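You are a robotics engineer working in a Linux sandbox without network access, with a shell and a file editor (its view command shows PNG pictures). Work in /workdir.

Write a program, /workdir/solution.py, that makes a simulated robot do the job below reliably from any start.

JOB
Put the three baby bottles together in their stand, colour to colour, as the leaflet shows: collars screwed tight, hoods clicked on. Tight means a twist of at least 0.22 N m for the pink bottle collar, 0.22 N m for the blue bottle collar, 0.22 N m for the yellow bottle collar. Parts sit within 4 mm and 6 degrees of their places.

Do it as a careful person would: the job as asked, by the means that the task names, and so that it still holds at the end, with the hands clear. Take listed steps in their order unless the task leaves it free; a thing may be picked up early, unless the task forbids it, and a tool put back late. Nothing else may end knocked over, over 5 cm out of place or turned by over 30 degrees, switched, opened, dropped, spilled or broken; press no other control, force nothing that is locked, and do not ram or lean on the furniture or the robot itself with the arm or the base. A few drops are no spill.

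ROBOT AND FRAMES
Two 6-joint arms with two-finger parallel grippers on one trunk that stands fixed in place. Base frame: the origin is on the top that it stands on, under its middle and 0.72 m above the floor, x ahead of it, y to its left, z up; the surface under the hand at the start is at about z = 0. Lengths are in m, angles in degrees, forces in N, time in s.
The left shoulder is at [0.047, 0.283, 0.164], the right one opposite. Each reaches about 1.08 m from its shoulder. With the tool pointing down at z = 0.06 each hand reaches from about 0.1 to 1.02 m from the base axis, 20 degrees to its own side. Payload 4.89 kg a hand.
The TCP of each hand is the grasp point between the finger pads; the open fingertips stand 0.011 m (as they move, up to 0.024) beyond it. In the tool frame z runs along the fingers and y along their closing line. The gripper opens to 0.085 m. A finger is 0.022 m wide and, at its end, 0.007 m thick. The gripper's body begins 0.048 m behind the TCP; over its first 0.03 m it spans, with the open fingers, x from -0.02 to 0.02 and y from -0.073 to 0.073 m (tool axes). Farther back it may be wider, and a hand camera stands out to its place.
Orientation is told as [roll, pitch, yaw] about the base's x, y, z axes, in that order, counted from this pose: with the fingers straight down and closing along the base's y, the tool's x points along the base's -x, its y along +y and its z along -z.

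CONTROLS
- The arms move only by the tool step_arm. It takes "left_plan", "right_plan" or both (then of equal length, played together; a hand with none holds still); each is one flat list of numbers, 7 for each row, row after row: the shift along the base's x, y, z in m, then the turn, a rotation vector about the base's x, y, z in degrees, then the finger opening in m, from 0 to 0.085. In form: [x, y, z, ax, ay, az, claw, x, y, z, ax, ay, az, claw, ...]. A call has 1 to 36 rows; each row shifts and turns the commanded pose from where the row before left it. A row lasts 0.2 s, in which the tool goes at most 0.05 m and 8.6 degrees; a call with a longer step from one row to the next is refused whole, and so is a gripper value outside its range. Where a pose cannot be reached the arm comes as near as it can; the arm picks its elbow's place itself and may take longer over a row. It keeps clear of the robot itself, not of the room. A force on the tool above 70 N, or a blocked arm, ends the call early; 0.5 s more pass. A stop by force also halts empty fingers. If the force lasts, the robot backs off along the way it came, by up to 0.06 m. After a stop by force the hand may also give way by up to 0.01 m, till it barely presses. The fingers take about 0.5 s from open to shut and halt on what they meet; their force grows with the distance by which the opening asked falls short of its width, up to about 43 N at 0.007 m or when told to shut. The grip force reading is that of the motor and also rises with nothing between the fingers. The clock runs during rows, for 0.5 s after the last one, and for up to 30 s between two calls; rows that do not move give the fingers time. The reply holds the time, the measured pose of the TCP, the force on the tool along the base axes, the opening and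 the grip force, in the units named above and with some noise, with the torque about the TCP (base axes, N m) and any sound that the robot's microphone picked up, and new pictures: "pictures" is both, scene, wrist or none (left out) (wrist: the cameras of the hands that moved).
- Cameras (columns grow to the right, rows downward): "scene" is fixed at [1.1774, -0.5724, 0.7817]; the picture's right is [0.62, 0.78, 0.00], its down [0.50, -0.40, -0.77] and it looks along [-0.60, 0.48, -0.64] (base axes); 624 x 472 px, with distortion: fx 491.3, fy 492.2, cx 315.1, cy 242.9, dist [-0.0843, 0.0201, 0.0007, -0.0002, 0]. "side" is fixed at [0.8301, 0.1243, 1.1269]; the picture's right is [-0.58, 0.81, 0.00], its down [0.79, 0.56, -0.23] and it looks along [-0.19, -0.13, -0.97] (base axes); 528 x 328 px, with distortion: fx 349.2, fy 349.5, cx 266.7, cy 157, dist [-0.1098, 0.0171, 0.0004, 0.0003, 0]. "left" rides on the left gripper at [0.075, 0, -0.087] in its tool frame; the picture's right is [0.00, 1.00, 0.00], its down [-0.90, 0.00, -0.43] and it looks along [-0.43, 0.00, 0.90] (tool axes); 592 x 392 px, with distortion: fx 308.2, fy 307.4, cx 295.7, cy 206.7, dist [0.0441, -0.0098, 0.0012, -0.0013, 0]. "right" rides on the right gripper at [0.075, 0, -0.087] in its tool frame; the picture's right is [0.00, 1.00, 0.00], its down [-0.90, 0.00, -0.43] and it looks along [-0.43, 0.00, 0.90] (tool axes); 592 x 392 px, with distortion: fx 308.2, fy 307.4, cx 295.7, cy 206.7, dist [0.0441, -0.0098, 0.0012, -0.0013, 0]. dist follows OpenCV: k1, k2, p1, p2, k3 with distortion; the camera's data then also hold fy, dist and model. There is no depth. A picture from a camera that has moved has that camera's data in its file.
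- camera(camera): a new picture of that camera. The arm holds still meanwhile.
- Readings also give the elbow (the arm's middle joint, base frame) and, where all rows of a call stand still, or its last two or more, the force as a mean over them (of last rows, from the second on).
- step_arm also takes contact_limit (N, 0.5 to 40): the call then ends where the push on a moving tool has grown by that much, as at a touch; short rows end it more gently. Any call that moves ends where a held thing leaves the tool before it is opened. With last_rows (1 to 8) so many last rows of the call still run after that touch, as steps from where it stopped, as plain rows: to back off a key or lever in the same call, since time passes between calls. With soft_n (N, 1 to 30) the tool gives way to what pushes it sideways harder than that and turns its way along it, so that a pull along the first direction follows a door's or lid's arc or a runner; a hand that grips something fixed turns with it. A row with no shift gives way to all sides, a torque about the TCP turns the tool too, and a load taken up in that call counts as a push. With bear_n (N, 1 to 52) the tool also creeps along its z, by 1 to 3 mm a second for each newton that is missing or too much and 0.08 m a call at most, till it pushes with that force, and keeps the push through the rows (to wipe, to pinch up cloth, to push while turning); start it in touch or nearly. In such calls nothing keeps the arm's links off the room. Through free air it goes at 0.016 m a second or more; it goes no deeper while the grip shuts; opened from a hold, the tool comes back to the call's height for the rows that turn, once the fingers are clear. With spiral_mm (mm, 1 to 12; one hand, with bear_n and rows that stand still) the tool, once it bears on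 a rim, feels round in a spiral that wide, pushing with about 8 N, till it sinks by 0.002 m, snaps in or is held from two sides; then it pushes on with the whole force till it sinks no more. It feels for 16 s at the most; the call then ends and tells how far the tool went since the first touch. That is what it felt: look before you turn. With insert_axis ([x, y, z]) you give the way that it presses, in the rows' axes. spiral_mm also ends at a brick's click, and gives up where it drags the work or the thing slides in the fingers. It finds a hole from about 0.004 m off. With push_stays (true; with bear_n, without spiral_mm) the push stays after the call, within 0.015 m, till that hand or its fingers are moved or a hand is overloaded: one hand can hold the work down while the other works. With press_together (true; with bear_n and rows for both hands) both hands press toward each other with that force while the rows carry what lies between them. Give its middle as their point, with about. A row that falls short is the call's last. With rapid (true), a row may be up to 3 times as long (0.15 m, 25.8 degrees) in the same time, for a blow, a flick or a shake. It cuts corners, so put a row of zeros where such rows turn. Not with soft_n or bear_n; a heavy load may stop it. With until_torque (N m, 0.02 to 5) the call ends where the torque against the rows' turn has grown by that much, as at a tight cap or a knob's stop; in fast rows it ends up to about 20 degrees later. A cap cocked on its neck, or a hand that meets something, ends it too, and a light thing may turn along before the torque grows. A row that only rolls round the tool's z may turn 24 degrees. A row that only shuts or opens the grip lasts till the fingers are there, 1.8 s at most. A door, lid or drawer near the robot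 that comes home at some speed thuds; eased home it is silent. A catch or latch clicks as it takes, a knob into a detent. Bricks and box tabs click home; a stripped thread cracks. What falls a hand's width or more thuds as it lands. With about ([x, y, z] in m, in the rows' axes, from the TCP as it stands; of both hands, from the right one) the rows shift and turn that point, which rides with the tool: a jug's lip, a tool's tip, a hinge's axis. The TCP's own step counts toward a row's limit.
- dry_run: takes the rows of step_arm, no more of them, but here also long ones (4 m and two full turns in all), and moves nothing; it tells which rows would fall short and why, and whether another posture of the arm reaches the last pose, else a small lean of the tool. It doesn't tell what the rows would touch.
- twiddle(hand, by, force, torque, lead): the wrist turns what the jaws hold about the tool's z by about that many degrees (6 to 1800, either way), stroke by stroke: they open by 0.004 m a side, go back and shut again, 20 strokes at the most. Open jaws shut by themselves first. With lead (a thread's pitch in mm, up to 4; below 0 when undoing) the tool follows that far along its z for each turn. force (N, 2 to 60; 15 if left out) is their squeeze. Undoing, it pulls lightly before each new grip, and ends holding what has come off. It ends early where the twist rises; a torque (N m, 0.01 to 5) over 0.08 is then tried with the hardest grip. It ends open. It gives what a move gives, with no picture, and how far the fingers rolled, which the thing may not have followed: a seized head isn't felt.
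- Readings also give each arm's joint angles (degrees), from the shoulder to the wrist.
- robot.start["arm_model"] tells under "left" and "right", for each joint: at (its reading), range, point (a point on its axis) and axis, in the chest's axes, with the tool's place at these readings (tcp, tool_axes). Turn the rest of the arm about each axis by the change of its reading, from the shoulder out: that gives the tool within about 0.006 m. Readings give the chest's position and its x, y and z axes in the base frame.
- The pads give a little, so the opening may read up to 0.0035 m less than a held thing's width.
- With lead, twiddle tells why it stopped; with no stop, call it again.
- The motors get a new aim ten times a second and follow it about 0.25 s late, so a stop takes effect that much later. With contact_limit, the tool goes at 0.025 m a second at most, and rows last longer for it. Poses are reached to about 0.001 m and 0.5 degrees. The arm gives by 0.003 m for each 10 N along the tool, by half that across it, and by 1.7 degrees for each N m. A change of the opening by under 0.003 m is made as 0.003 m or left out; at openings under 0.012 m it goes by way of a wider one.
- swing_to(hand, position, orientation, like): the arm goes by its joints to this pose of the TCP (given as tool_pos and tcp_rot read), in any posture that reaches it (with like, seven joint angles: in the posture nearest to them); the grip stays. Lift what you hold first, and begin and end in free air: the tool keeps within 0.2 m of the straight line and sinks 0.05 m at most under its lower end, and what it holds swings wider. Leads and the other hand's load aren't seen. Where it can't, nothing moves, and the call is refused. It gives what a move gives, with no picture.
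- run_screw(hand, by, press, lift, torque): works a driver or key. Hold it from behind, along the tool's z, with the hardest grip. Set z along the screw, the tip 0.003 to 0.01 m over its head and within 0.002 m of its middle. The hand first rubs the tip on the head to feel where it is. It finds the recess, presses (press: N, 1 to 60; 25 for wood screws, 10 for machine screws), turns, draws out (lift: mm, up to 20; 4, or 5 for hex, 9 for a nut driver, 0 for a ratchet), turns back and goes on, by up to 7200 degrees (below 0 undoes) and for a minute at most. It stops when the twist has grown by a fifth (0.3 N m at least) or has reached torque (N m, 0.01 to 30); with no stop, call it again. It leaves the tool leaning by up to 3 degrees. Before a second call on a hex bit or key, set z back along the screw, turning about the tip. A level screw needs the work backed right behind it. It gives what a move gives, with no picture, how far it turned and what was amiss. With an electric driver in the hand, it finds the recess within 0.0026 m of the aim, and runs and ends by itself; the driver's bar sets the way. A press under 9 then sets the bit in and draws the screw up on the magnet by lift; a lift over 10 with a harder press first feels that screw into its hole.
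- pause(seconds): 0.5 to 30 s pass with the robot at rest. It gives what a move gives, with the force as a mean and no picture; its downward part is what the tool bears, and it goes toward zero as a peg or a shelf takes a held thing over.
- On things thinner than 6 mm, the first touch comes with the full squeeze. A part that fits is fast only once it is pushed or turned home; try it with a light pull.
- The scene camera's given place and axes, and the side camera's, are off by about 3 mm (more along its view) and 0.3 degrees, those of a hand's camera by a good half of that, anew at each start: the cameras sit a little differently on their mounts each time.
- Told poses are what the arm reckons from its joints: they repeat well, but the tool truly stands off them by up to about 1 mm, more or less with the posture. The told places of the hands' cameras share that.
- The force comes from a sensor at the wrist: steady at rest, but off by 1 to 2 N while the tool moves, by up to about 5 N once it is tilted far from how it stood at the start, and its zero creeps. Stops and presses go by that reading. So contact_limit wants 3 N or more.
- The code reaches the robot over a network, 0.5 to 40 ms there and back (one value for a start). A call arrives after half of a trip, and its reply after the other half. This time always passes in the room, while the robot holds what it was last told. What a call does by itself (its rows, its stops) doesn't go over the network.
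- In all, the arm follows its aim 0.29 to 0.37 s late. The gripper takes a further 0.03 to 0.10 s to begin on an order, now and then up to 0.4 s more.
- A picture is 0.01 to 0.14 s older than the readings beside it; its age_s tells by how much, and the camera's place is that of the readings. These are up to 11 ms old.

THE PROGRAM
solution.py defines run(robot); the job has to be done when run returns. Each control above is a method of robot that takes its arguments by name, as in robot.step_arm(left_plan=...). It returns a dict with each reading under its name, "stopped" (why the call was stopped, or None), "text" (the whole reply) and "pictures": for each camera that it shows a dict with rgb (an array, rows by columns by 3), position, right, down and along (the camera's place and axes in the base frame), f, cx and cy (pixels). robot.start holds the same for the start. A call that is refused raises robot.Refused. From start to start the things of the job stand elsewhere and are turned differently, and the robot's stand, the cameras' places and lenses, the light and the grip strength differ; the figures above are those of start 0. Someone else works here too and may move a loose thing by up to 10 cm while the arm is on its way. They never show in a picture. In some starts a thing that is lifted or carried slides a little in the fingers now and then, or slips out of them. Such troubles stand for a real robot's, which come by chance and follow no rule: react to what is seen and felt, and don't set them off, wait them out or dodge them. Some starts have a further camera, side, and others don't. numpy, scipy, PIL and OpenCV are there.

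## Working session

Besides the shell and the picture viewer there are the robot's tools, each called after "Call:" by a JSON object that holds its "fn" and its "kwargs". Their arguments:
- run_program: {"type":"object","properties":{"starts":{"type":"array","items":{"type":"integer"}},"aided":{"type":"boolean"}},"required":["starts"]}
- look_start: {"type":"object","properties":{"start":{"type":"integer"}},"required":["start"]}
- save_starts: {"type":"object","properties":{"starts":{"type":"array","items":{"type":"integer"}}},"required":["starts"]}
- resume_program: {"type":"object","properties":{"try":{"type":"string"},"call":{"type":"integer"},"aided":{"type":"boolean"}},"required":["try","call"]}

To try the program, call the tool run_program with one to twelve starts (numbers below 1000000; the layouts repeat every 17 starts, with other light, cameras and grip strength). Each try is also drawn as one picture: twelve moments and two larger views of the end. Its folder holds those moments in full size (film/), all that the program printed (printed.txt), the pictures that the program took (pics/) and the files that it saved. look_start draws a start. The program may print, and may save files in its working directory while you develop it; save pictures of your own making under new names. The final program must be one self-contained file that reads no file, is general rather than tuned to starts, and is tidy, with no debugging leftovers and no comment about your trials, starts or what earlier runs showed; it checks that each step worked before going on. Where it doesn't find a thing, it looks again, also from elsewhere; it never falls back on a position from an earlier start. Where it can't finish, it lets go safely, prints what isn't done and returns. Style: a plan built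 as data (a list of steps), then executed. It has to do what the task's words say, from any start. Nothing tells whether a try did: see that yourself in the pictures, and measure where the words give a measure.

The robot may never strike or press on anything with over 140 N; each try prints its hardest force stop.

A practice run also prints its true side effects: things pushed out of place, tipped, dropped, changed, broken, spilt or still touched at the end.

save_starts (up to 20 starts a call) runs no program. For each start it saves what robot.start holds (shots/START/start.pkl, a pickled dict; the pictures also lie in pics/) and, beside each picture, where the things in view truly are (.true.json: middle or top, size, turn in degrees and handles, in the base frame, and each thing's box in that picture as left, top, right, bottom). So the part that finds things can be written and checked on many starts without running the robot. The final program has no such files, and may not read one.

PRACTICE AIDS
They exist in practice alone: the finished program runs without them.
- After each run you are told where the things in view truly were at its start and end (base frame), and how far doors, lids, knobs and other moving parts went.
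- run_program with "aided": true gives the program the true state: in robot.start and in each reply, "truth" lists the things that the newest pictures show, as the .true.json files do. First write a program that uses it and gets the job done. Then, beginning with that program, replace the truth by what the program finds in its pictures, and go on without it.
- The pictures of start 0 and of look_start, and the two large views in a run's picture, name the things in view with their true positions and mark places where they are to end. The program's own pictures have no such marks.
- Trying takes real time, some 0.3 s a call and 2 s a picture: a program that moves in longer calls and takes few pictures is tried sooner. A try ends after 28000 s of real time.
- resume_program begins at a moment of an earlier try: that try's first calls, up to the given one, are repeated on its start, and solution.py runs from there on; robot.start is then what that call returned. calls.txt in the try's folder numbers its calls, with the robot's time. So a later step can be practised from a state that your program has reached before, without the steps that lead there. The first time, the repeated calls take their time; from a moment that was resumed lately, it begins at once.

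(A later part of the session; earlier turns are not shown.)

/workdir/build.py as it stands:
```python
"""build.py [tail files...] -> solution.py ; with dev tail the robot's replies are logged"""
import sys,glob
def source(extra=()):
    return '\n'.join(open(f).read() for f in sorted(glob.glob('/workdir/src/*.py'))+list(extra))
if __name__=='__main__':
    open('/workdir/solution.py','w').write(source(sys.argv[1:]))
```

```bash
cd /workdir && python3 build.py && cmp solution.py solution_035.py && echo SAME && wc -l solution.py && python3 -m py_compile solution.py && echo compiled && grep -n -i -E "truth|open\(|np\.load|pickle|imwrite|imread|savez|\.save\(|TODO|debug|trial|start [0-9]+|earlier run" solution.py; tail -60 solution.py
```

```text
SAME
2215 solution.py
compiled
          [(Job.put, VENT)],
          [(Job.put, TEAT)],
          [(Job.put, COLLAR), (Job.screw, COLLAR), (Job.tighten, CLOSED)],
          [(Job.put, HOOD), (Job.press, HOOD)]]
PLAN = [Step(stage, action, shape, colour) for stage, actions in enumerate(STAGES)
        for colour in COLOURS for action, shape in actions]
TRIES = 6               # for each stage of each bottle


def describe(step):
    return f"{step.action.__name__} {step.shape.name} ({step.colour})"


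def undone_by_mishap(job, step):
    """Steps that have to be done again, as their part is no longer in its place."""
    shapes = [part.shape for part in job.stacks[step.colour]]
    if CLOSED in shapes or (CLOSED, step.colour) in job.spare:
        shapes += [BOTTLE, VENT, TEAT, COLLAR]
    return step.shape not in shapes


def attempt(what, action, *arguments):
    """Tells whether an action worked, and prints why if it did not."""
    try:
        action(*arguments)
    except Exception as trouble:
        print(f"{what}: {trouble}")
        return False
    return True


def execute(job, done):
    """Do the steps in order. After a failure the other bottles of that stage come first."""
    def do(step):
        if any(arm.grip for arm in job.arms):
            job.let_go()
        step.action(job, step.shape, step.colour)

    failures = Counter()
    while True:
        given_up = {colour for (_, colour), count in failures.items() if count >= TRIES}
        steps = [step for step in PLAN if step not in done and step.colour not in given_up]
        if not steps:
            return
        step = min(steps, key=lambda step: (step.stage, failures[step.stage, step.colour]))
        if attempt(describe(step), do, step):
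            done.add(step)
        else:
            failures[step.stage, step.colour] += 1
            attempt("recover", job.recover, step.shape, step.colour)
            done -= {step for step in done if undone_by_mishap(job, step)}


def run(robot):
    job, done = Job(robot), set()
    if attempt("look round", job.get_bearings):
        execute(job, done)
        attempt("let go", job.let_go)
    missing = [describe(step) for step in PLAN if step not in done]
    print("not done: " + ", ".join(missing) if missing else "all three bottles are assembled")
```

Call:
{"fn": "run_program", "kwargs": {"starts": [212,213,214,215,216,217,218,219,220,221,222,223], "aided": false}}

```text
start 212: the program ran to its end; ended at 1236 s after 589 calls; force stops 0; side effects: none; picture: runs/037_start212/film.png
truly, at the start (base frame, m): bottle stand middle [0.473, -0.02, 0.011], turned 90.0 degrees; pink feeding bottle middle [0.552, -0.489, 0.025], turned -3.0 degrees; vent tube middle [0.549, -0.31, 0.021], turned -33.0 degrees; bottle teat middle [0.663, -0.354, 0.022], turned -31.0 degrees; blue feeding bottle middle [0.413, -0.389, 0.059], turned 90.0 degrees; vent tube middle [0.479, -0.32, 0.021], turned 177.0 degrees; bottle teat middle [0.656, -0.43, 0.022], turned 12.0 degrees; yellow feeding bottle middle [0.327, -0.118, 0.025], turned -161.0 degrees; vent tube middle [0.47, -0.237, 0.021], turned 37.0 degrees; bottle teat middle [0.549, -0.237, 0.027], turned 25.0 degrees; pink bottle collar middle [0.573, 0.285, 0.02], turned -73.0 degrees; pink bottle hood middle [0.414, 0.231, 0.031], turned -38.0 degrees; blue bottle collar middle [0.55, 0.365, 0.02], turned 150.0 degrees; blue bottle hood middle [0.38, 0.314, 0.031], turned 84.0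 degrees; yellow bottle collar middle [0.515, 0.158, 0.02], turned 173.0 degrees; yellow bottle hood middle [0.384, 0.406, 0.026], turned -102.0 degrees
truly, at the end (base frame, m): bottle stand middle [0.473, -0.02, 0.011], turned 90.0 degrees; pink feeding bottle middle [0.468, -0.104, 0.054], turned -145.0 degrees; vent tube middle [0.468, -0.02, 0.078], turned -88.0 degrees; bottle teat middle [0.469, 0.066, 0.122], turned -149.0 degrees; blue feeding bottle middle [0.468, -0.02, 0.054], turned -110.0 degrees; vent tube middle [0.467, -0.103, 0.078], turned 112.0 degrees; bottle teat middle [0.468, -0.021, 0.122], turned 157.0 degrees; yellow feeding bottle middle [0.468, 0.065, 0.054], turned 51.0 degrees; vent tube middle [0.469, 0.065, 0.078], turned -3.0 degrees; bottle teat middle [0.468, -0.104, 0.122], turned 130.0 degrees; pink bottle collar middle [0.468, -0.104, 0.102], turned -172.0 degrees; pink bottle hood middle [0.468, -0.104, 0.125], turned -68.0 degrees; blue bottle collar middle [0.468, -0.02, 0.102], turned -24.0 degrees; blue bottle hood middle [0.468, -0.02, 0.125], turned 54.0 degrees; yellow bottle collar middle [0.468, 0.065, 0.102], turned 141.0 degrees; yellow bottle hood middle [0.468, 0.065, 0.125], turned 157.0 degrees
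pink collar: 0.40 N m
blue collar: 0.57 N m
yellow collar: 0.40 N m
all three bottles are assembled

start 213: the program ran to its end; ended at 1123 s after 567 calls; force stops 0; side effects: none; picture: runs/037_start213/film.png
truly, at the start (base frame, m): bottle stand middle [0.471, -0.101, 0.011], turned 173.0 degrees; pink feeding bottle middle [0.47, -0.239, 0.059], turned 145.0 degrees; vent tube middle [0.547, -0.444, 0.016], turned -156.0 degrees; bottle teat middle [0.643, -0.229, 0.027], turned 20.0 degrees; blue feeding bottle middle [0.441, -0.43, 0.059], turned 146.0 degrees; vent tube middle [0.529, -0.368, 0.021], turned 91.0 degrees; bottle teat middle [0.659, -0.412, 0.021], turned -120.0 degrees; yellow feeding bottle middle [0.418, -0.309, 0.059], turned 84.0 degrees; vent tube middle [0.657, -0.345, 0.04], turned 131.0 degrees; bottle teat middle [0.56, -0.252, 0.027], turned 152.0 degrees; pink bottle collar middle [0.633, 0.296, 0.02], turned -118.0 degrees; pink bottle hood middle [0.504, 0.22, 0.031], turned -79.0 degrees; blue bottle collar middle [0.386, 0.29, 0.02], turned -39.0 degrees; blue bottle hood middle [0.483, 0.297, 0.031], turned -113.0 degrees; yellow bottle collar middle [0.66, 0.179, 0.015], turned -100.0 degrees; yellow bottle hood middle [0.494, 0.379, 0.031], turned -72.0 degrees
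truly, at the end (base frame, m): bottle stand middle [0.471, -0.101, 0.011], turned 173.0 degrees; pink feeding bottle middle [0.555, -0.115, 0.054], turned -25.0 degrees; vent tube middle [0.388, -0.097, 0.078], turned -177.0 degrees; bottle teat middle [0.472, -0.107, 0.122], turned -137.0 degrees; blue feeding bottle middle [0.472, -0.107, 0.054], turned 10.0 degrees; vent tube middle [0.472, -0.107, 0.078], turned 49.0 degrees; bottle teat middle [0.389, -0.097, 0.122], turned 38.0 degrees; yellow feeding bottle middle [0.388, -0.097, 0.054], turned -110.0 degrees; vent tube middle [0.556, -0.115, 0.078], turned -28.0 degrees; bottle teat middle [0.555, -0.115, 0.122], turned -16.0 degrees; pink bottle collar middle [0.555, -0.115, 0.102], turned -38.0 degrees; pink bottle hood middle [0.555, -0.115, 0.125], turned -109.0 degrees; blue bottle collar middle [0.472, -0.107, 0.102], turned -89.0 degrees; blue bottle hood middle [0.472, -0.107, 0.125], turned -145.0 degrees; yellow bottle collar middle [0.388, -0.097, 0.102], turned 131.0 degrees; yellow bottle hood middle [0.388, -0.097, 0.125], turned -171.0 degrees
pink collar: 0.41 N m
blue collar: 0.38 N m
yellow collar: 0.59 N m
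put hood (blue): the blue hood has been moved
all three bottles are assembled

start 214: the program ran to its end; ended at 1090 s after 536 calls; force stops 0; side effects: none; picture: runs/037_start214/film.png
truly, at the start (base frame, m): bottle stand middle [0.464, -0.015, 0.011], turned 92.0 degrees; pink feeding bottle middle [0.381, -0.211, 0.059], turned 30.0 degrees; vent tube middle [0.541, -0.392, 0.05], turned 95.0 degrees; bottle teat middle [0.601, -0.436, 0.022], turned 21.0 degrees; blue feeding bottle middle [0.433, -0.393, 0.059], turned -155.0 degrees; vent tube middle [0.491, -0.283, 0.021], turned 6.0 degrees; bottle teat middle [0.651, -0.338, 0.027], turned 144.0 degrees; yellow feeding bottle middle [0.434, -0.32, 0.059], turned 95.0 degrees; vent tube middle [0.435, -0.204, 0.015], turned 153.0 degrees; bottle teat middle [0.6, -0.261, 0.027], turned 170.0 degrees; pink bottle collar middle [0.604, 0.316, 0.02], turned -94.0 degrees; pink bottle hood middle [0.353, 0.261, 0.027], turned -60.0 degrees; blue bottle collar middle [0.482, 0.378, 0.02], turned -49.0 degrees; blue bottle hood middle [0.519, 0.273, 0.031], turned -103.0 degrees; yellow bottle collar middle [0.469, 0.186, 0.02], turned 98.0 degrees; yellow bottle hood middle [0.387, 0.405, 0.026], turned 70.0 degrees
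truly, at the end (base frame, m): bottle stand middle [0.464, -0.015, 0.011], turned 92.0 degrees; pink feeding bottle middle [0.462, -0.099, 0.054], turned -135.0 degrees; vent tube middle [0.461, -0.1, 0.078], turned -44.0 degrees; bottle teat middle [0.456, 0.07, 0.122], turned -6.0 degrees; blue feeding bottle middle [0.457, -0.016, 0.054], turned -17.0 degrees; vent tube middle [0.458, -0.017, 0.078], turned -132.0 degrees; bottle teat middle [0.461, -0.1, 0.122], turned -5.0 degrees; yellow feeding bottle middle [0.455, 0.069, 0.054], turned -42.0 degrees; vent tube middle [0.455, 0.07, 0.078], turned -44.0 degrees; bottle teat middle [0.458, -0.017, 0.122], turned -55.0 degrees; pink bottle collar middle [0.462, -0.099, 0.102], turned -96.0 degrees; pink bottle hood middle [0.462, -0.099, 0.125], turned -69.0 degrees; blue bottle collar middle [0.457, -0.016, 0.102], turned 151.0 degrees; blue bottle hood middle [0.457, -0.016, 0.125], turned -133.0 degrees; yellow bottle collar middle [0.455, 0.069, 0.102], turned -145.0 degrees; yellow bottle hood middle [0.455, 0.069, 0.125], turned 1.0 degrees
pink collar: 0.43 N m
blue collar: 0.48 N m
yellow collar: 0.41 N m
all three bottles are assembled

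start 215: the program ran to its end; ended at 1151 s after 545 calls; force stops 0; side effects: none; picture: runs/037_start215/film.png
truly, at the start (base frame, m): bottle stand middle [0.377, 0.061, 0.011], turned 140.0 degrees; pink feeding bottle middle [0.269, -0.011, 0.059], turned -68.0 degrees; vent tube middle [0.177, -0.162, 0.05], turned 47.0 degrees; bottle teat middle [0.217, -0.21, 0.027], turned 178.0 degrees; blue feeding bottle middle [0.082, -0.094, 0.059], turned -135.0 degrees; vent tube middle [0.233, -0.102, 0.05], turned 47.0 degrees; bottle teat middle [0.3, -0.128, 0.027], turned -161.0 degrees; yellow feeding bottle middle [0.144, -0.008, 0.059], turned -142.0 degrees; vent tube middle [0.265, -0.173, 0.021], turned 49.0 degrees; bottle teat middle [0.212, 0.061, 0.027], turned 14.0 degrees; pink bottle collar middle [0.702, 0.238, 0.02], turned 45.0 degrees; pink bottle hood middle [0.571, 0.42, 0.028], turned 170.0 degrees; blue bottle collar middle [0.736, 0.349, 0.02], turned -113.0 degrees; blue bottle hood middle [0.614, 0.294, 0.031], turned -149.0 degrees; yellow bottle collar middle [0.671, 0.128, 0.02], turned -37.0 degrees; yellow bottle hood middle [0.668, 0.388, 0.031], turned 45.0 degrees
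truly, at the end (base frame, m): bottle stand middle [0.377, 0.062, 0.011], turned 140.0 degrees; pink feeding bottle middle [0.437, 0.003, 0.054], turned 129.0 degrees; vent tube middle [0.437, 0.003, 0.078], turned -175.0 degrees; bottle teat middle [0.375, 0.059, 0.122], turned -66.0 degrees; blue feeding bottle middle [0.374, 0.058, 0.054], turned 42.0 degrees; vent tube middle [0.375, 0.058, 0.078], turned -110.0 degrees; bottle teat middle [0.309, 0.112, 0.122], turned 109.0 degrees; yellow feeding bottle middle [0.309, 0.112, 0.054], turned 77.0 degrees; vent tube middle [0.309, 0.112, 0.078], turned 92.0 degrees; bottle teat middle [0.437, 0.003, 0.122], turned -178.0 degrees; pink bottle collar middle [0.437, 0.003, 0.102], turned -26.0 degrees; pink bottle hood middle [0.437, 0.003, 0.125], turned -91.0 degrees; blue bottle collar middle [0.374, 0.058, 0.102], turned 157.0 degrees; blue bottle hood middle [0.374, 0.058, 0.125], turned -79.0 degrees; yellow bottle collar middle [0.309, 0.112, 0.102], turned -32.0 degrees; yellow bottle hood middle [0.309, 0.112, 0.125], turned 175.0 degrees
pink collar: 0.41 N m
blue collar: 0.41 N m
yellow collar: 0.61 N m
all three bottles are assembled

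start 216: the program ran to its end; ended at 1279 s after 611 calls; force stops 0; side effects: none; picture: runs/037_start216/film.png
truly, at the start (base frame, m): bottle stand middle [0.473, -0.02, 0.011], turned 90.0 degrees; pink feeding bottle middle [0.396, -0.116, 0.025], turned 179.0 degrees; vent tube middle [0.453, -0.169, 0.011], turned -46.0 degrees; bottle teat middle [0.578, -0.352, 0.027], turned -126.0 degrees; blue feeding bottle middle [0.436, -0.422, 0.059], turned 14.0 degrees; vent tube middle [0.563, -0.174, 0.04], turned -178.0 degrees; bottle teat middle [0.665, -0.349, 0.021], turned 159.0 degrees; yellow feeding bottle middle [0.387, -0.308, 0.059], turned 117.0 degrees; vent tube middle [0.536, -0.231, 0.021], turned -45.0 degrees; bottle teat middle [0.518, -0.442, 0.021], turned -75.0 degrees; pink bottle collar middle [0.625, 0.334, 0.02], turned 176.0 degrees; pink bottle hood middle [0.509, 0.157, 0.031], turned -176.0 degrees; blue bottle collar middle [0.535, 0.407, 0.015], turned -4.0 degrees; blue bottle hood middle [0.468, 0.244, 0.031], turned -17.0 degrees; yellow bottle collar middle [0.39, 0.203, 0.02], turned 19.0 degrees; yellow bottle hood middle [0.394, 0.294, 0.031], turned -104.0 degrees
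truly, at the end (base frame, m): bottle stand middle [0.473, -0.02, 0.011], turned 90.0 degrees; pink feeding bottle middle [0.469, -0.105, 0.054], turned -36.0 degrees; vent tube middle [0.468, 0.063, 0.078], turned -155.0 degrees; bottle teat middle [0.468, -0.105, 0.122], turned 99.0 degrees; blue feeding bottle middle [0.468, -0.02, 0.054], turned -129.0 degrees; vent tube middle [0.468, -0.106, 0.078], turned 23.0 degrees; bottle teat middle [0.468, -0.02, 0.122], turned 7.0 degrees; yellow feeding bottle middle [0.468, 0.064, 0.054], turned 30.0 degrees; vent tube middle [0.468, -0.02, 0.078], turned 0.0 degrees; bottle teat middle [0.468, 0.064, 0.122], turned -73.0 degrees; pink bottle collar middle [0.469, -0.105, 0.102], turned -5.0 degrees; pink bottle hood middle [0.469, -0.105, 0.125], turned 155.0 degrees; blue bottle collar middle [0.468, -0.02, 0.102], turned -82.0 degrees; blue bottle hood middle [0.468, -0.02, 0.125], turned -37.0 degrees; yellow bottle collar middle [0.468, 0.064, 0.102], turned 39.0 degrees; yellow bottle hood middle [0.468, 0.064, 0.125], turned -122.0 degrees
put collar (pink): the left arm did not arrive: stopped in row 7 (left hand): the held thing left the tool; the commanded pose is now the measured one
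blue collar: 0.54 N m
yellow collar: 0.57 N m
pink collar: 0.38 N m
put hood (yellow): the yellow hood has been moved
all three bottles are assembled

start 217: the program ran to its end; ended at 1255 s after 574 calls; force stops 0; side effects: none; picture: runs/037_start217/film.png
truly, at the start (base frame, m): bottle stand middle [0.391, 0.076, 0.011], turned 45.0 degrees; pink feeding bottle middle [0.344, -0.143, 0.059], turned -107.0 degrees; vent tube middle [0.213, -0.195, 0.021], turned -17.0 degrees; bottle teat middle [0.172, -0.27, 0.022], turned 100.0 degrees; blue feeding bottle middle [0.1, -0.097, 0.059], turned 124.0 degrees; vent tube middle [0.126, -0.221, 0.04], turned -146.0 degrees; bottle teat middle [0.261, -0.271, 0.027], turned -48.0 degrees; yellow feeding bottle middle [0.203, 0.009, 0.059], turned 86.0 degrees; vent tube middle [0.198, -0.131, 0.021], turned 141.0 degrees; bottle teat middle [0.337, -0.238, 0.022], turned 51.0 degrees; pink bottle collar middle [0.689, 0.155, 0.02], turned 92.0 degrees; pink bottle hood middle [0.62, 0.11, 0.031], turned 61.0 degrees; blue bottle collar middle [0.745, 0.27, 0.02], turned -153.0 degrees; blue bottle hood middle [0.612, 0.226, 0.031], turned 126.0 degrees; yellow bottle collar middle [0.464, 0.298, 0.02], turned -162.0 degrees; yellow bottle hood middle [0.688, 0.343, 0.031], turned 104.0 degrees
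truly, at the end (base frame, m): bottle stand middle [0.392, 0.076, 0.011], turned 45.0 degrees; pink feeding bottle middle [0.328, 0.021, 0.054], turned 112.0 degrees; vent tube middle [0.386, 0.081, 0.078], turned 61.0 degrees; bottle teat middle [0.386, 0.081, 0.122], turned 169.0 degrees; blue feeding bottle middle [0.387, 0.081, 0.054], turned -55.0 degrees; vent tube middle [0.328, 0.021, 0.078], turned 80.0 degrees; bottle teat middle [0.329, 0.021, 0.122], turned 169.0 degrees; yellow feeding bottle middle [0.449, 0.141, 0.054], turned -96.0 degrees; vent tube middle [0.449, 0.141, 0.078], turned -45.0 degrees; bottle teat middle [0.448, 0.141, 0.122], turned -66.0 degrees; pink bottle collar middle [0.328, 0.021, 0.102], turned 163.0 degrees; pink bottle hood middle [0.328, 0.021, 0.125], turned 156.0 degrees; blue bottle collar middle [0.387, 0.081, 0.102], turned -82.0 degrees; blue bottle hood middle [0.387, 0.081, 0.125], turned 138.0 degrees; yellow bottle collar middle [0.449, 0.141, 0.102], turned 72.0 degrees; yellow bottle hood middle [0.449, 0.141, 0.125], turned -155.0 degrees
put bottle (pink): the pink bottle has been moved
pink collar: 0.51 N m
blue collar: 0.45 N m
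yellow collar: 0.55 N m
put hood (pink): the right hand was stopped: stopped in row 6 (right hand): the held thing left the tool; the commanded pose is now the measured one
all three bottles are assembled

start 218: the program ran to its end; ended at 1107 s after 551 calls; force stops 0; side effects: none; picture: runs/037_start218/film.png
truly, at the start (base frame, m): bottle stand middle [0.475, -0.023, 0.011], turned 11.0 degrees; pink feeding bottle middle [0.582, -0.345, 0.059], turned 91.0 degrees; vent tube middle [0.534, -0.277, 0.021], turned 52.0 degrees; bottle teat middle [0.589, -0.421, 0.023], turned -125.0 degrees; blue feeding bottle middle [0.419, -0.486, 0.024], turned 6.0 degrees; vent tube middle [0.647, -0.344, 0.015], turned 85.0 degrees; bottle teat middle [0.661, -0.274, 0.022], turned -56.0 degrees; yellow feeding bottle middle [0.418, -0.283, 0.059], turned 11.0 degrees; vent tube middle [0.535, -0.168, 0.015], turned 27.0 degrees; bottle teat middle [0.618, -0.191, 0.027], turned -66.0 degrees; pink bottle collar middle [0.642, 0.298, 0.02], turned 74.0 degrees; pink bottle hood middle [0.611, 0.153, 0.028], turned -103.0 degrees; blue bottle collar middle [0.548, 0.392, 0.02], turned -176.0 degrees; blue bottle hood middle [0.493, 0.291, 0.031], turned -63.0 degrees; yellow bottle collar middle [0.401, 0.19, 0.02], turned 114.0 degrees; yellow bottle hood middle [0.439, 0.394, 0.031], turned -15.0 degrees
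truly, at the end (base frame, m): bottle stand middle [0.476, -0.023, 0.011], turned 11.0 degrees; pink feeding bottle middle [0.391, -0.033, 0.054], turned -37.0 degrees; vent tube middle [0.391, -0.032, 0.078], turned 84.0 degrees; bottle teat middle [0.474, -0.018, 0.122], turned -49.0 degrees; blue feeding bottle middle [0.474, -0.019, 0.054], turned 139.0 degrees; vent tube middle [0.474, -0.018, 0.078], turned -140.0 degrees; bottle teat middle [0.56, -0.001, 0.122], turned 165.0 degrees; yellow feeding bottle middle [0.559, -0.002, 0.054], turned -137.0 degrees; vent tube middle [0.559, -0.001, 0.078], turned 143.0 degrees; bottle teat middle [0.391, -0.033, 0.122], turned 134.0 degrees; pink bottle collar middle [0.391, -0.033, 0.102], turned -15.0 degrees; pink bottle hood middle [0.391, -0.033, 0.125], turned -80.0 degrees; blue bottle collar middle [0.474, -0.019, 0.102], turned -93.0 degrees; blue bottle hood middle [0.474, -0.019, 0.125], turned -104.0 degrees; yellow bottle collar middle [0.559, -0.002, 0.102], turned 150.0 degrees; yellow bottle hood middle [0.559, -0.002, 0.125], turned -54.0 degrees
pink collar: 0.41 N m
blue collar: 0.59 N m
yellow collar: 0.38 N m
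put hood (pink): the pink hood has been moved
all three bottles are assembled

start 219: the program ran to its end; ended at 1330 s after 614 calls; force stops 0; side effects: none; picture: runs/037_start219/film.png
truly, at the start (base frame, m): bottle stand middle [0.471, -0.075, 0.011], turned -170.0 degrees; pink feeding bottle middle [0.422, -0.214, 0.059], turned 156.0 degrees; vent tube middle [0.537, -0.444, 0.016], turned 137.0 degrees; bottle teat middle [0.629, -0.175, 0.022], turned 98.0 degrees; blue feeding bottle middle [0.471, -0.439, 0.059], turned -84.0 degrees; vent tube middle [0.496, -0.344, 0.021], turned -104.0 degrees; bottle teat middle [0.61, -0.343, 0.027], turned 126.0 degrees; yellow feeding bottle middle [0.641, -0.427, 0.059], turned 49.0 degrees; vent tube middle [0.518, -0.226, 0.021], turned -112.0 degrees; bottle teat middle [0.603, -0.261, 0.027], turned 75.0 degrees; pink bottle collar middle [0.584, 0.262, 0.02], turned 94.0 degrees; pink bottle hood middle [0.364, 0.24, 0.028], turned -59.0 degrees; blue bottle collar middle [0.636, 0.401, 0.015], turned 126.0 degrees; blue bottle hood middle [0.504, 0.244, 0.031], turned 30.0 degrees; yellow bottle collar middle [0.618, 0.197, 0.02], turned -4.0 degrees; yellow bottle hood middle [0.419, 0.345, 0.031], turned -21.0 degrees
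truly, at the end (base frame, m): bottle stand middle [0.471, -0.074, 0.011], turned -170.0 degrees; pink feeding bottle middle [0.556, -0.064, 0.054], turned -4.0 degrees; vent tube middle [0.556, -0.064, 0.078], turned 54.0 degrees; bottle teat middle [0.474, -0.081, 0.122], turned 2.0 degrees; blue feeding bottle middle [0.474, -0.081, 0.054], turned -138.0 degrees; vent tube middle [0.389, -0.094, 0.078], turned -7.0 degrees; bottle teat middle [0.388, -0.094, 0.122], turned -25.0 degrees; yellow feeding bottle middle [0.388, -0.095, 0.054], turned -68.0 degrees; vent tube middle [0.474, -0.081, 0.078], turned -119.0 degrees; bottle teat middle [0.556, -0.064, 0.122], turned -76.0 degrees; pink bottle collar middle [0.556, -0.064, 0.102], turned 106.0 degrees; pink bottle hood middle [0.556, -0.064, 0.125], turned 20.0 degrees; blue bottle collar middle [0.474, -0.081, 0.102], turned 16.0 degrees; blue bottle hood middle [0.474, -0.081, 0.125], turned 1.0 degrees; yellow bottle collar middle [0.388, -0.095, 0.102], turned -84.0 degrees; yellow bottle hood middle [0.388, -0.095, 0.125], turned -82.0 degrees
put vent (blue): there is no room for the hands at the vent
put vent (yellow): the vent has been moved
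put vent (blue): the part is not where it was
put teat (blue): the teat has been moved
pink collar: 0.57 N m
blue collar: 0.57 N m
yellow collar: 0.49 N m
all three bottles are assembled

start 220: the program ran to its end; ended at 1149 s after 560 calls; force stops 0; side effects: none; picture: runs/037_start220/film.png
truly, at the start (base frame, m): bottle stand middle [0.428, 0.078, 0.011], turned 84.0 degrees; pink feeding bottle middle [0.528, -0.116, 0.059], turned 56.0 degrees; vent tube middle [0.37, -0.241, 0.016], turned 163.0 degrees; bottle teat middle [0.65, -0.316, 0.027], turned 49.0 degrees; blue feeding bottle middle [0.392, -0.131, 0.059], turned 0.0 degrees; vent tube middle [0.45, -0.114, 0.016], turned 18.0 degrees; bottle teat middle [0.562, -0.281, 0.027], turned -95.0 degrees; yellow feeding bottle middle [0.439, -0.223, 0.059], turned 107.0 degrees; vent tube middle [0.656, -0.25, 0.017], turned -78.0 degrees; bottle teat middle [0.633, -0.132, 0.027], turned -77.0 degrees; pink bottle collar middle [0.426, 0.463, 0.02], turned -70.0 degrees; pink bottle hood middle [0.62, 0.237, 0.031], turned 75.0 degrees; blue bottle collar middle [0.613, 0.4, 0.02], turned 164.0 degrees; blue bottle hood middle [0.411, 0.36, 0.031], turned 0.0 degrees; yellow bottle collar middle [0.663, 0.305, 0.016], turned -84.0 degrees; yellow bottle hood middle [0.513, 0.351, 0.031], turned -106.0 degrees
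truly, at the end (base frame, m): bottle stand middle [0.428, 0.078, 0.011], turned 84.0 degrees; pink feeding bottle middle [0.414, -0.005, 0.054], turned -125.0 degrees; vent tube middle [0.432, 0.164, 0.078], turned -12.0 degrees; bottle teat middle [0.414, -0.005, 0.122], turned -100.0 degrees; blue feeding bottle middle [0.423, 0.08, 0.054], turned 167.0 degrees; vent tube middle [0.423, 0.08, 0.078], turned 152.0 degrees; bottle teat middle [0.424, 0.08, 0.122], turned 127.0 degrees; yellow feeding bottle middle [0.431, 0.163, 0.054], turned -40.0 degrees; vent tube middle [0.414, -0.005, 0.078], turned 50.0 degrees; bottle teat middle [0.431, 0.164, 0.122], turned 132.0 degrees; pink bottle collar middle [0.414, -0.005, 0.102], turned -127.0 degrees; pink bottle hood middle [0.414, -0.005, 0.125], turned 45.0 degrees; blue bottle collar middle [0.423, 0.08, 0.102], turned 130.0 degrees; blue bottle hood middle [0.423, 0.08, 0.125], turned -45.0 degrees; yellow bottle collar middle [0.431, 0.163, 0.102], turned -103.0 degrees; yellow bottle hood middle [0.431, 0.163, 0.125], turned -136.0 degrees
put vent (pink): the pink bottle is not in its place
pink collar: 0.48 N m
blue collar: 0.47 N m
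yellow collar: 0.44 N m
all three bottles are assembled

start 221: the program ran to its end; ended at 1188 s after 572 calls; force stops 0; side effects: none; picture: runs/037_start221/film.png
truly, at the start (base frame, m): bottle stand middle [0.473, 0.02, 0.011], turned 161.0 degrees; pink feeding bottle middle [0.473, -0.199, 0.059], turned -100.0 degrees; vent tube middle [0.661, -0.378, 0.04], turned 15.0 degrees; bottle teat middle [0.594, -0.436, 0.023], turned 162.0 degrees; blue feeding bottle middle [0.436, -0.5, 0.024], turned -178.0 degrees; vent tube middle [0.57, -0.228, 0.021], turned 71.0 degrees; bottle teat middle [0.565, -0.306, 0.027], turned 126.0 degrees; yellow feeding bottle middle [0.413, -0.305, 0.059], turned 90.0 degrees; vent tube middle [0.496, -0.272, 0.021], turned 77.0 degrees; bottle teat middle [0.64, -0.231, 0.027], turned 108.0 degrees; pink bottle collar middle [0.529, 0.252, 0.02], turned 41.0 degrees; pink bottle hood middle [0.36, 0.375, 0.027], turned 87.0 degrees; blue bottle collar middle [0.529, 0.336, 0.02], turned -175.0 degrees; blue bottle hood middle [0.449, 0.282, 0.031], turned 180.0 degrees; yellow bottle collar middle [0.662, 0.277, 0.016], turned 39.0 degrees; yellow bottle hood middle [0.513, 0.409, 0.026], turned 167.0 degrees
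truly, at the end (base frame, m): bottle stand middle [0.474, 0.021, 0.011], turned 161.0 degrees; pink feeding bottle middle [0.553, -0.012, 0.054], turned 107.0 degrees; vent tube middle [0.553, -0.012, 0.078], turned -116.0 degrees; bottle teat middle [0.471, 0.016, 0.122], turned -92.0 degrees; blue feeding bottle middle [0.472, 0.016, 0.054], turned -175.0 degrees; vent tube middle [0.472, 0.016, 0.078], turned -134.0 degrees; bottle teat middle [0.391, 0.04, 0.122], turned -9.0 degrees; yellow feeding bottle middle [0.391, 0.041, 0.054], turned -63.0 degrees; vent tube middle [0.392, 0.04, 0.078], turned 111.0 degrees; bottle teat middle [0.553, -0.012, 0.122], turned -44.0 degrees; pink bottle collar middle [0.553, -0.012, 0.102], turned -79.0 degrees; pink bottle hood middle [0.553, -0.012, 0.125], turned 160.0 degrees; blue bottle collar middle [0.472, 0.016, 0.102], turned -43.0 degrees; blue bottle hood middle [0.472, 0.016, 0.125], turned 140.0 degrees; yellow bottle collar middle [0.391, 0.041, 0.102], turned 50.0 degrees; yellow bottle hood middle [0.391, 0.041, 0.125], turned 47.0 degrees
put teat (blue): there is no room for the hands at the teat
pink collar: 0.36 N m
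blue collar: 0.42 N m
yellow collar: 0.39 N m
all three bottles are assembled

start 222: the program ran to its end; ended at 1273 s after 600 calls; force stops 0; side effects: none; picture: runs/037_start222/film.png
truly, at the start (base frame, m): bottle stand middle [0.464, -0.016, 0.011], turned 87.0 degrees; pink feeding bottle middle [0.319, -0.206, 0.025], turned 91.0 degrees; vent tube middle [0.491, -0.384, 0.021], turned 5.0 degrees; bottle teat middle [0.583, -0.367, 0.027], turned 68.0 degrees; blue feeding bottle middle [0.413, -0.389, 0.059], turned 90.0 degrees; vent tube middle [0.538, -0.262, 0.021], turned -88.0 degrees; bottle teat middle [0.548, -0.196, 0.027], turned 18.0 degrees; yellow feeding bottle middle [0.428, -0.283, 0.059], turned 59.0 degrees; vent tube middle [0.624, -0.438, 0.04], turned 43.0 degrees; bottle teat middle [0.624, -0.168, 0.021], turned 42.0 degrees; pink bottle collar middle [0.637, 0.253, 0.02], turned 42.0 degrees; pink bottle hood middle [0.354, 0.257, 0.029], turned -87.0 degrees; blue bottle collar middle [0.566, 0.398, 0.016], turned 150.0 degrees; blue bottle hood middle [0.504, 0.236, 0.031], turned 20.0 degrees; yellow bottle collar middle [0.573, 0.159, 0.02], turned -24.0 degrees; yellow bottle hood middle [0.456, 0.363, 0.031], turned 115.0 degrees
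truly, at the end (base frame, m): bottle stand middle [0.464, -0.016, 0.011], turned 87.0 degrees; pink feeding bottle middle [0.454, -0.1, 0.054], turned -33.0 degrees; vent tube middle [0.464, 0.07, 0.078], turned -132.0 degrees; bottle teat middle [0.454, -0.101, 0.122], turned -66.0 degrees; blue feeding bottle middle [0.458, -0.017, 0.054], turned -42.0 degrees; vent tube middle [0.454, -0.101, 0.078], turned -172.0 degrees; bottle teat middle [0.459, -0.017, 0.122], turned 178.0 degrees; yellow feeding bottle middle [0.463, 0.069, 0.054], turned -71.0 degrees; vent tube middle [0.459, -0.018, 0.078], turned -129.0 degrees; bottle teat middle [0.464, 0.07, 0.122], turned -76.0 degrees; pink bottle collar middle [0.454, -0.1, 0.102], turned -99.0 degrees; pink bottle hood middle [0.454, -0.1, 0.125], turned -108.0 degrees; blue bottle collar middle [0.458, -0.017, 0.102], turned -13.0 degrees; blue bottle hood middle [0.458, -0.017, 0.125], turned -11.0 degrees; yellow bottle collar middle [0.463, 0.069, 0.102], turned 2.0 degrees; yellow bottle hood middle [0.463, 0.069, 0.125], turned 85.0 degrees
pink collar: 0.39 N m
put collar (blue): the fingers did not shut on the blue collar as they should
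yellow collar: 0.59 N m
blue collar: 0.44 N m
all three bottles are assembled

start 223: the program ran to its end; ended at 1048 s after 529 calls; force stops 0; side effects: none; picture: runs/037_start223/film.png
truly, at the start (base frame, m): bottle stand middle [0.471, 0.027, 0.011], turned 161.0 degrees; pink feeding bottle middle [0.449, -0.221, 0.059], turned -103.0 degrees; vent tube middle [0.536, -0.429, 0.04], turned -14.0 degrees; bottle teat middle [0.604, -0.439, 0.021], turned 120.0 degrees; blue feeding bottle middle [0.429, -0.397, 0.059], turned -124.0 degrees; vent tube middle [0.614, -0.293, 0.021], turned -141.0 degrees; bottle teat middle [0.448, -0.311, 0.027], turned 107.0 degrees; yellow feeding bottle middle [0.366, -0.236, 0.059], turned 32.0 degrees; vent tube middle [0.649, -0.357, 0.04], turned -156.0 degrees; bottle teat middle [0.619, -0.2, 0.027], turned -52.0 degrees; pink bottle collar middle [0.637, 0.267, 0.02], turned 33.0 degrees; pink bottle hood middle [0.505, 0.15, 0.031], turned 4.0 degrees; blue bottle collar middle [0.539, 0.38, 0.02], turned -33.0 degrees; blue bottle hood middle [0.517, 0.282, 0.031], turned -91.0 degrees; yellow bottle collar middle [0.65, 0.377, 0.016], turned -96.0 degrees; yellow bottle hood middle [0.433, 0.393, 0.027], turned 75.0 degrees
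truly, at the end (base frame, m): bottle stand middle [0.472, 0.027, 0.011], turned 161.0 degrees; pink feeding bottle middle [0.551, -0.008, 0.054], turned 109.0 degrees; vent tube middle [0.552, -0.007, 0.078], turned -141.0 degrees; bottle teat middle [0.39, 0.048, 0.122], turned 89.0 degrees; blue feeding bottle middle [0.471, 0.02, 0.054], turned 28.0 degrees; vent tube middle [0.39, 0.048, 0.078], turned 38.0 degrees; bottle teat middle [0.551, -0.007, 0.122], turned -33.0 degrees; yellow feeding bottle middle [0.389, 0.048, 0.054], turned -109.0 degrees; vent tube middle [0.47, 0.02, 0.078], turned -10.0 degrees; bottle teat middle [0.47, 0.021, 0.122], turned 85.0 degrees; pink bottle collar middle [0.551, -0.008, 0.102], turned 59.0 degrees; pink bottle hood middle [0.551, -0.008, 0.125], turned -6.0 degrees; blue bottle collar middle [0.471, 0.02, 0.102], turned 70.0 degrees; blue bottle hood middle [0.471, 0.02, 0.125], turned -120.0 degrees; yellow bottle collar middle [0.389, 0.048, 0.102], turned -155.0 degrees; yellow bottle hood middle [0.389, 0.048, 0.125], turned -32.0 degrees
pink collar: 0.51 N m
blue collar: 0.52 N m
yellow collar: 0.68 N m
all three bottles are assembled
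```

View /workdir/runs/037_start216/film.png

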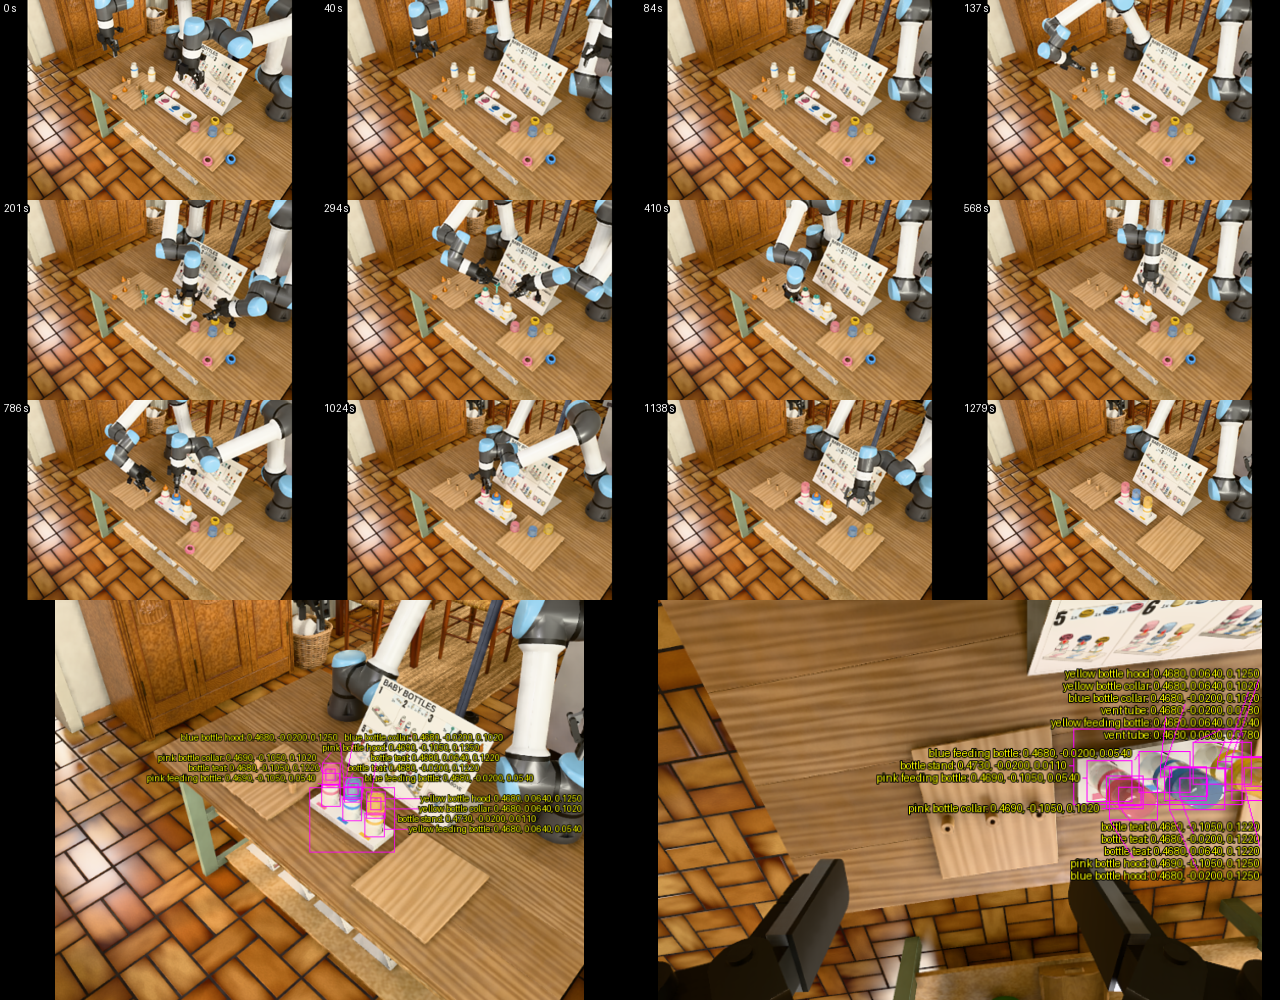

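View /workdir/runs/037_start217/film.png

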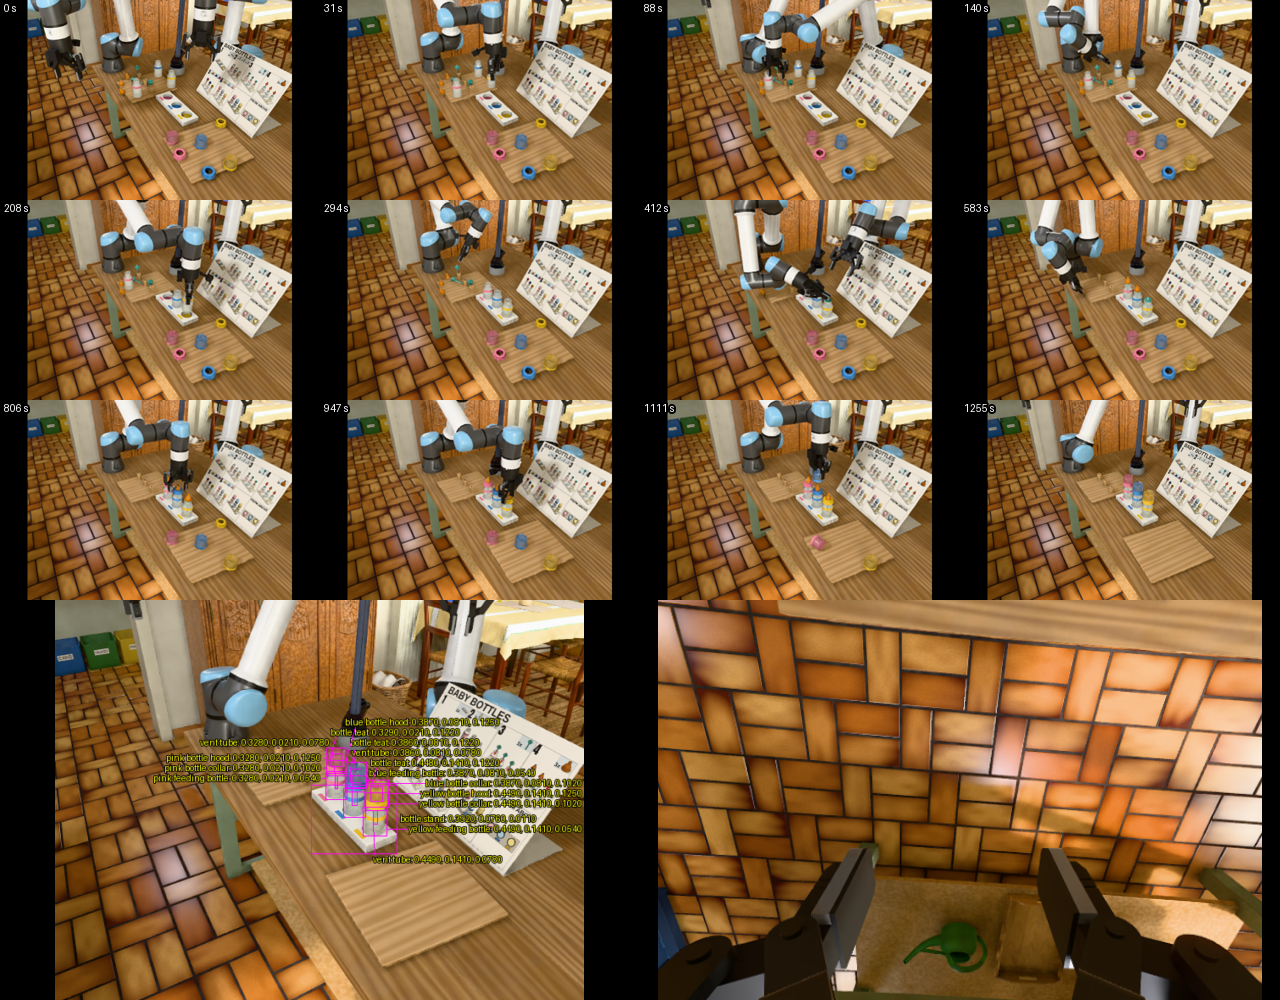

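```bash
cd /workdir && cmp solution.py solution_035.py && echo SAME; ls runs/037_start216 | head -20; for s in $(seq 212 223); do d=runs/037_start$s; echo "$s clicks: $(grep -c -i click $d/calls.txt)  crack: $(grep -c -i crack $d/calls.txt) thud: $(grep -c -i thud $d/calls.txt)"; done; tail -5 runs/037_start216/calls.txt | cut -c1-250
```

```text
SAME
calls.txt
film
film.png
pics
printed.txt
solution.py
212 clicks: 0  crack: 0 thud: 0
213 clicks: 0  crack: 0 thud: 0
214 clicks: 0  crack: 0 thud: 0
215 clicks: 0  crack: 0 thud: 0
216 clicks: 0  crack: 0 thud: 0
217 clicks: 0  crack: 0 thud: 0
218 clicks: 0  crack: 0 thud: 0
219 clicks: 0  crack: 0 thud: 0
220 clicks: 0  crack: 0 thud: 0
221 clicks: 0  crack: 0 thud: 0
222 clicks: 0  crack: 0 thud: 0
223 clicks: 0  crack: 0 thud: 0
607 1271.6 s step_arm
608 1272.6 s step_arm
609 1274.0 s step_arm
610 1275.1 s step_arm
611 1278.9 s step_arm
```

```bash
cd /workdir && awk '/def press\(/{f=1} f{print; n++} n>45{exit}' solution.py; for s in $(seq 212 223); do cmp -s solution.py runs/037_start$s/solution.py && echo -n "$s:same "; done; echo
```

```text
    def press(self, shape, colour):
        """Press on the hood with the fingertips, harder and harder, till it clicks."""
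        stack = self.stacks[colour]
        arm = self.approach(self.from_above(stack[-1], ON_HOOD, stack), stack[-1])
        clicked = any("snap" in arm.run([], still=6, bear_n=force)["text"] for force in PRESSES)
        arm.back_off()
        if not clicked:
            raise Trouble(f"the {stack[-1]} did not click")

    # ---- after a mishap

    def set_down(self, arm):
        """Put what the arm holds back where it was, or on a free spot of a board; upright if
        that can be done."""
        upright, lying, _ = resting_poses(arm.held.shape, arm.held.colour)
        spots = [board.place(np.array([x, y, 0.005])) for board in self.things
                 if board.shape is BOARD for x in (0, -0.07, 0.07) for y in (0, -0.06, 0.06)]
        others = [thing for thing in self.things if thing.shape is not BOARD]
        goals = [pose.moved(spot) for pose in upright + lying[::5] for spot in spots]
        goals = [goal for goal in goals if max(overlap(goal, thing) for thing in others) < -0.02]
        goals = sorted([self.taken, *goals], key=lambda goal: goal.tilt > 15)
        for slip, goal in itertools.product((0.004, 0.02), goals):
            with suppress(Trouble):
                self.hover(arm, goal.moved(slip * UP), 0.04)
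                arm.shift(-(0.045 + slip) * UP, pace=0.0025, contact_limit=4)
                self.things.append(replace(arm.load(), support=BELIEVABLE + 0.1, pinch=(0, 0, 0)))
                return self.release(arm)
        raise Trouble(f"there is no place to put the {arm.held} down")

    def let_go(self):
        """Empty both hands without dropping anything, and bring the arms to rest."""
        for arm in sorted(self.arms, key=lambda arm: arm.held is not None):
            arm.claims = []
            arm.run([], still=2)
            if arm.held and arm.pinches:
                self.set_down(arm)
            elif arm.grip:
                self.release(arm)
            elif clearance(arm.position[None], 0.0, arm.obstacles(), horizon=1.0) < 0.05:
                arm.back_off()
        for arm in self.arms:
            self.clear_way(arm)

    def recover(self, shape, colour):
        """Let go, and find out how things stand."""
        for arm in self.arms:
212:same 213:same 214:same 215:same 216:same 217:same 218:same 219:same 220:same 221:same 222:same 223:same 
```

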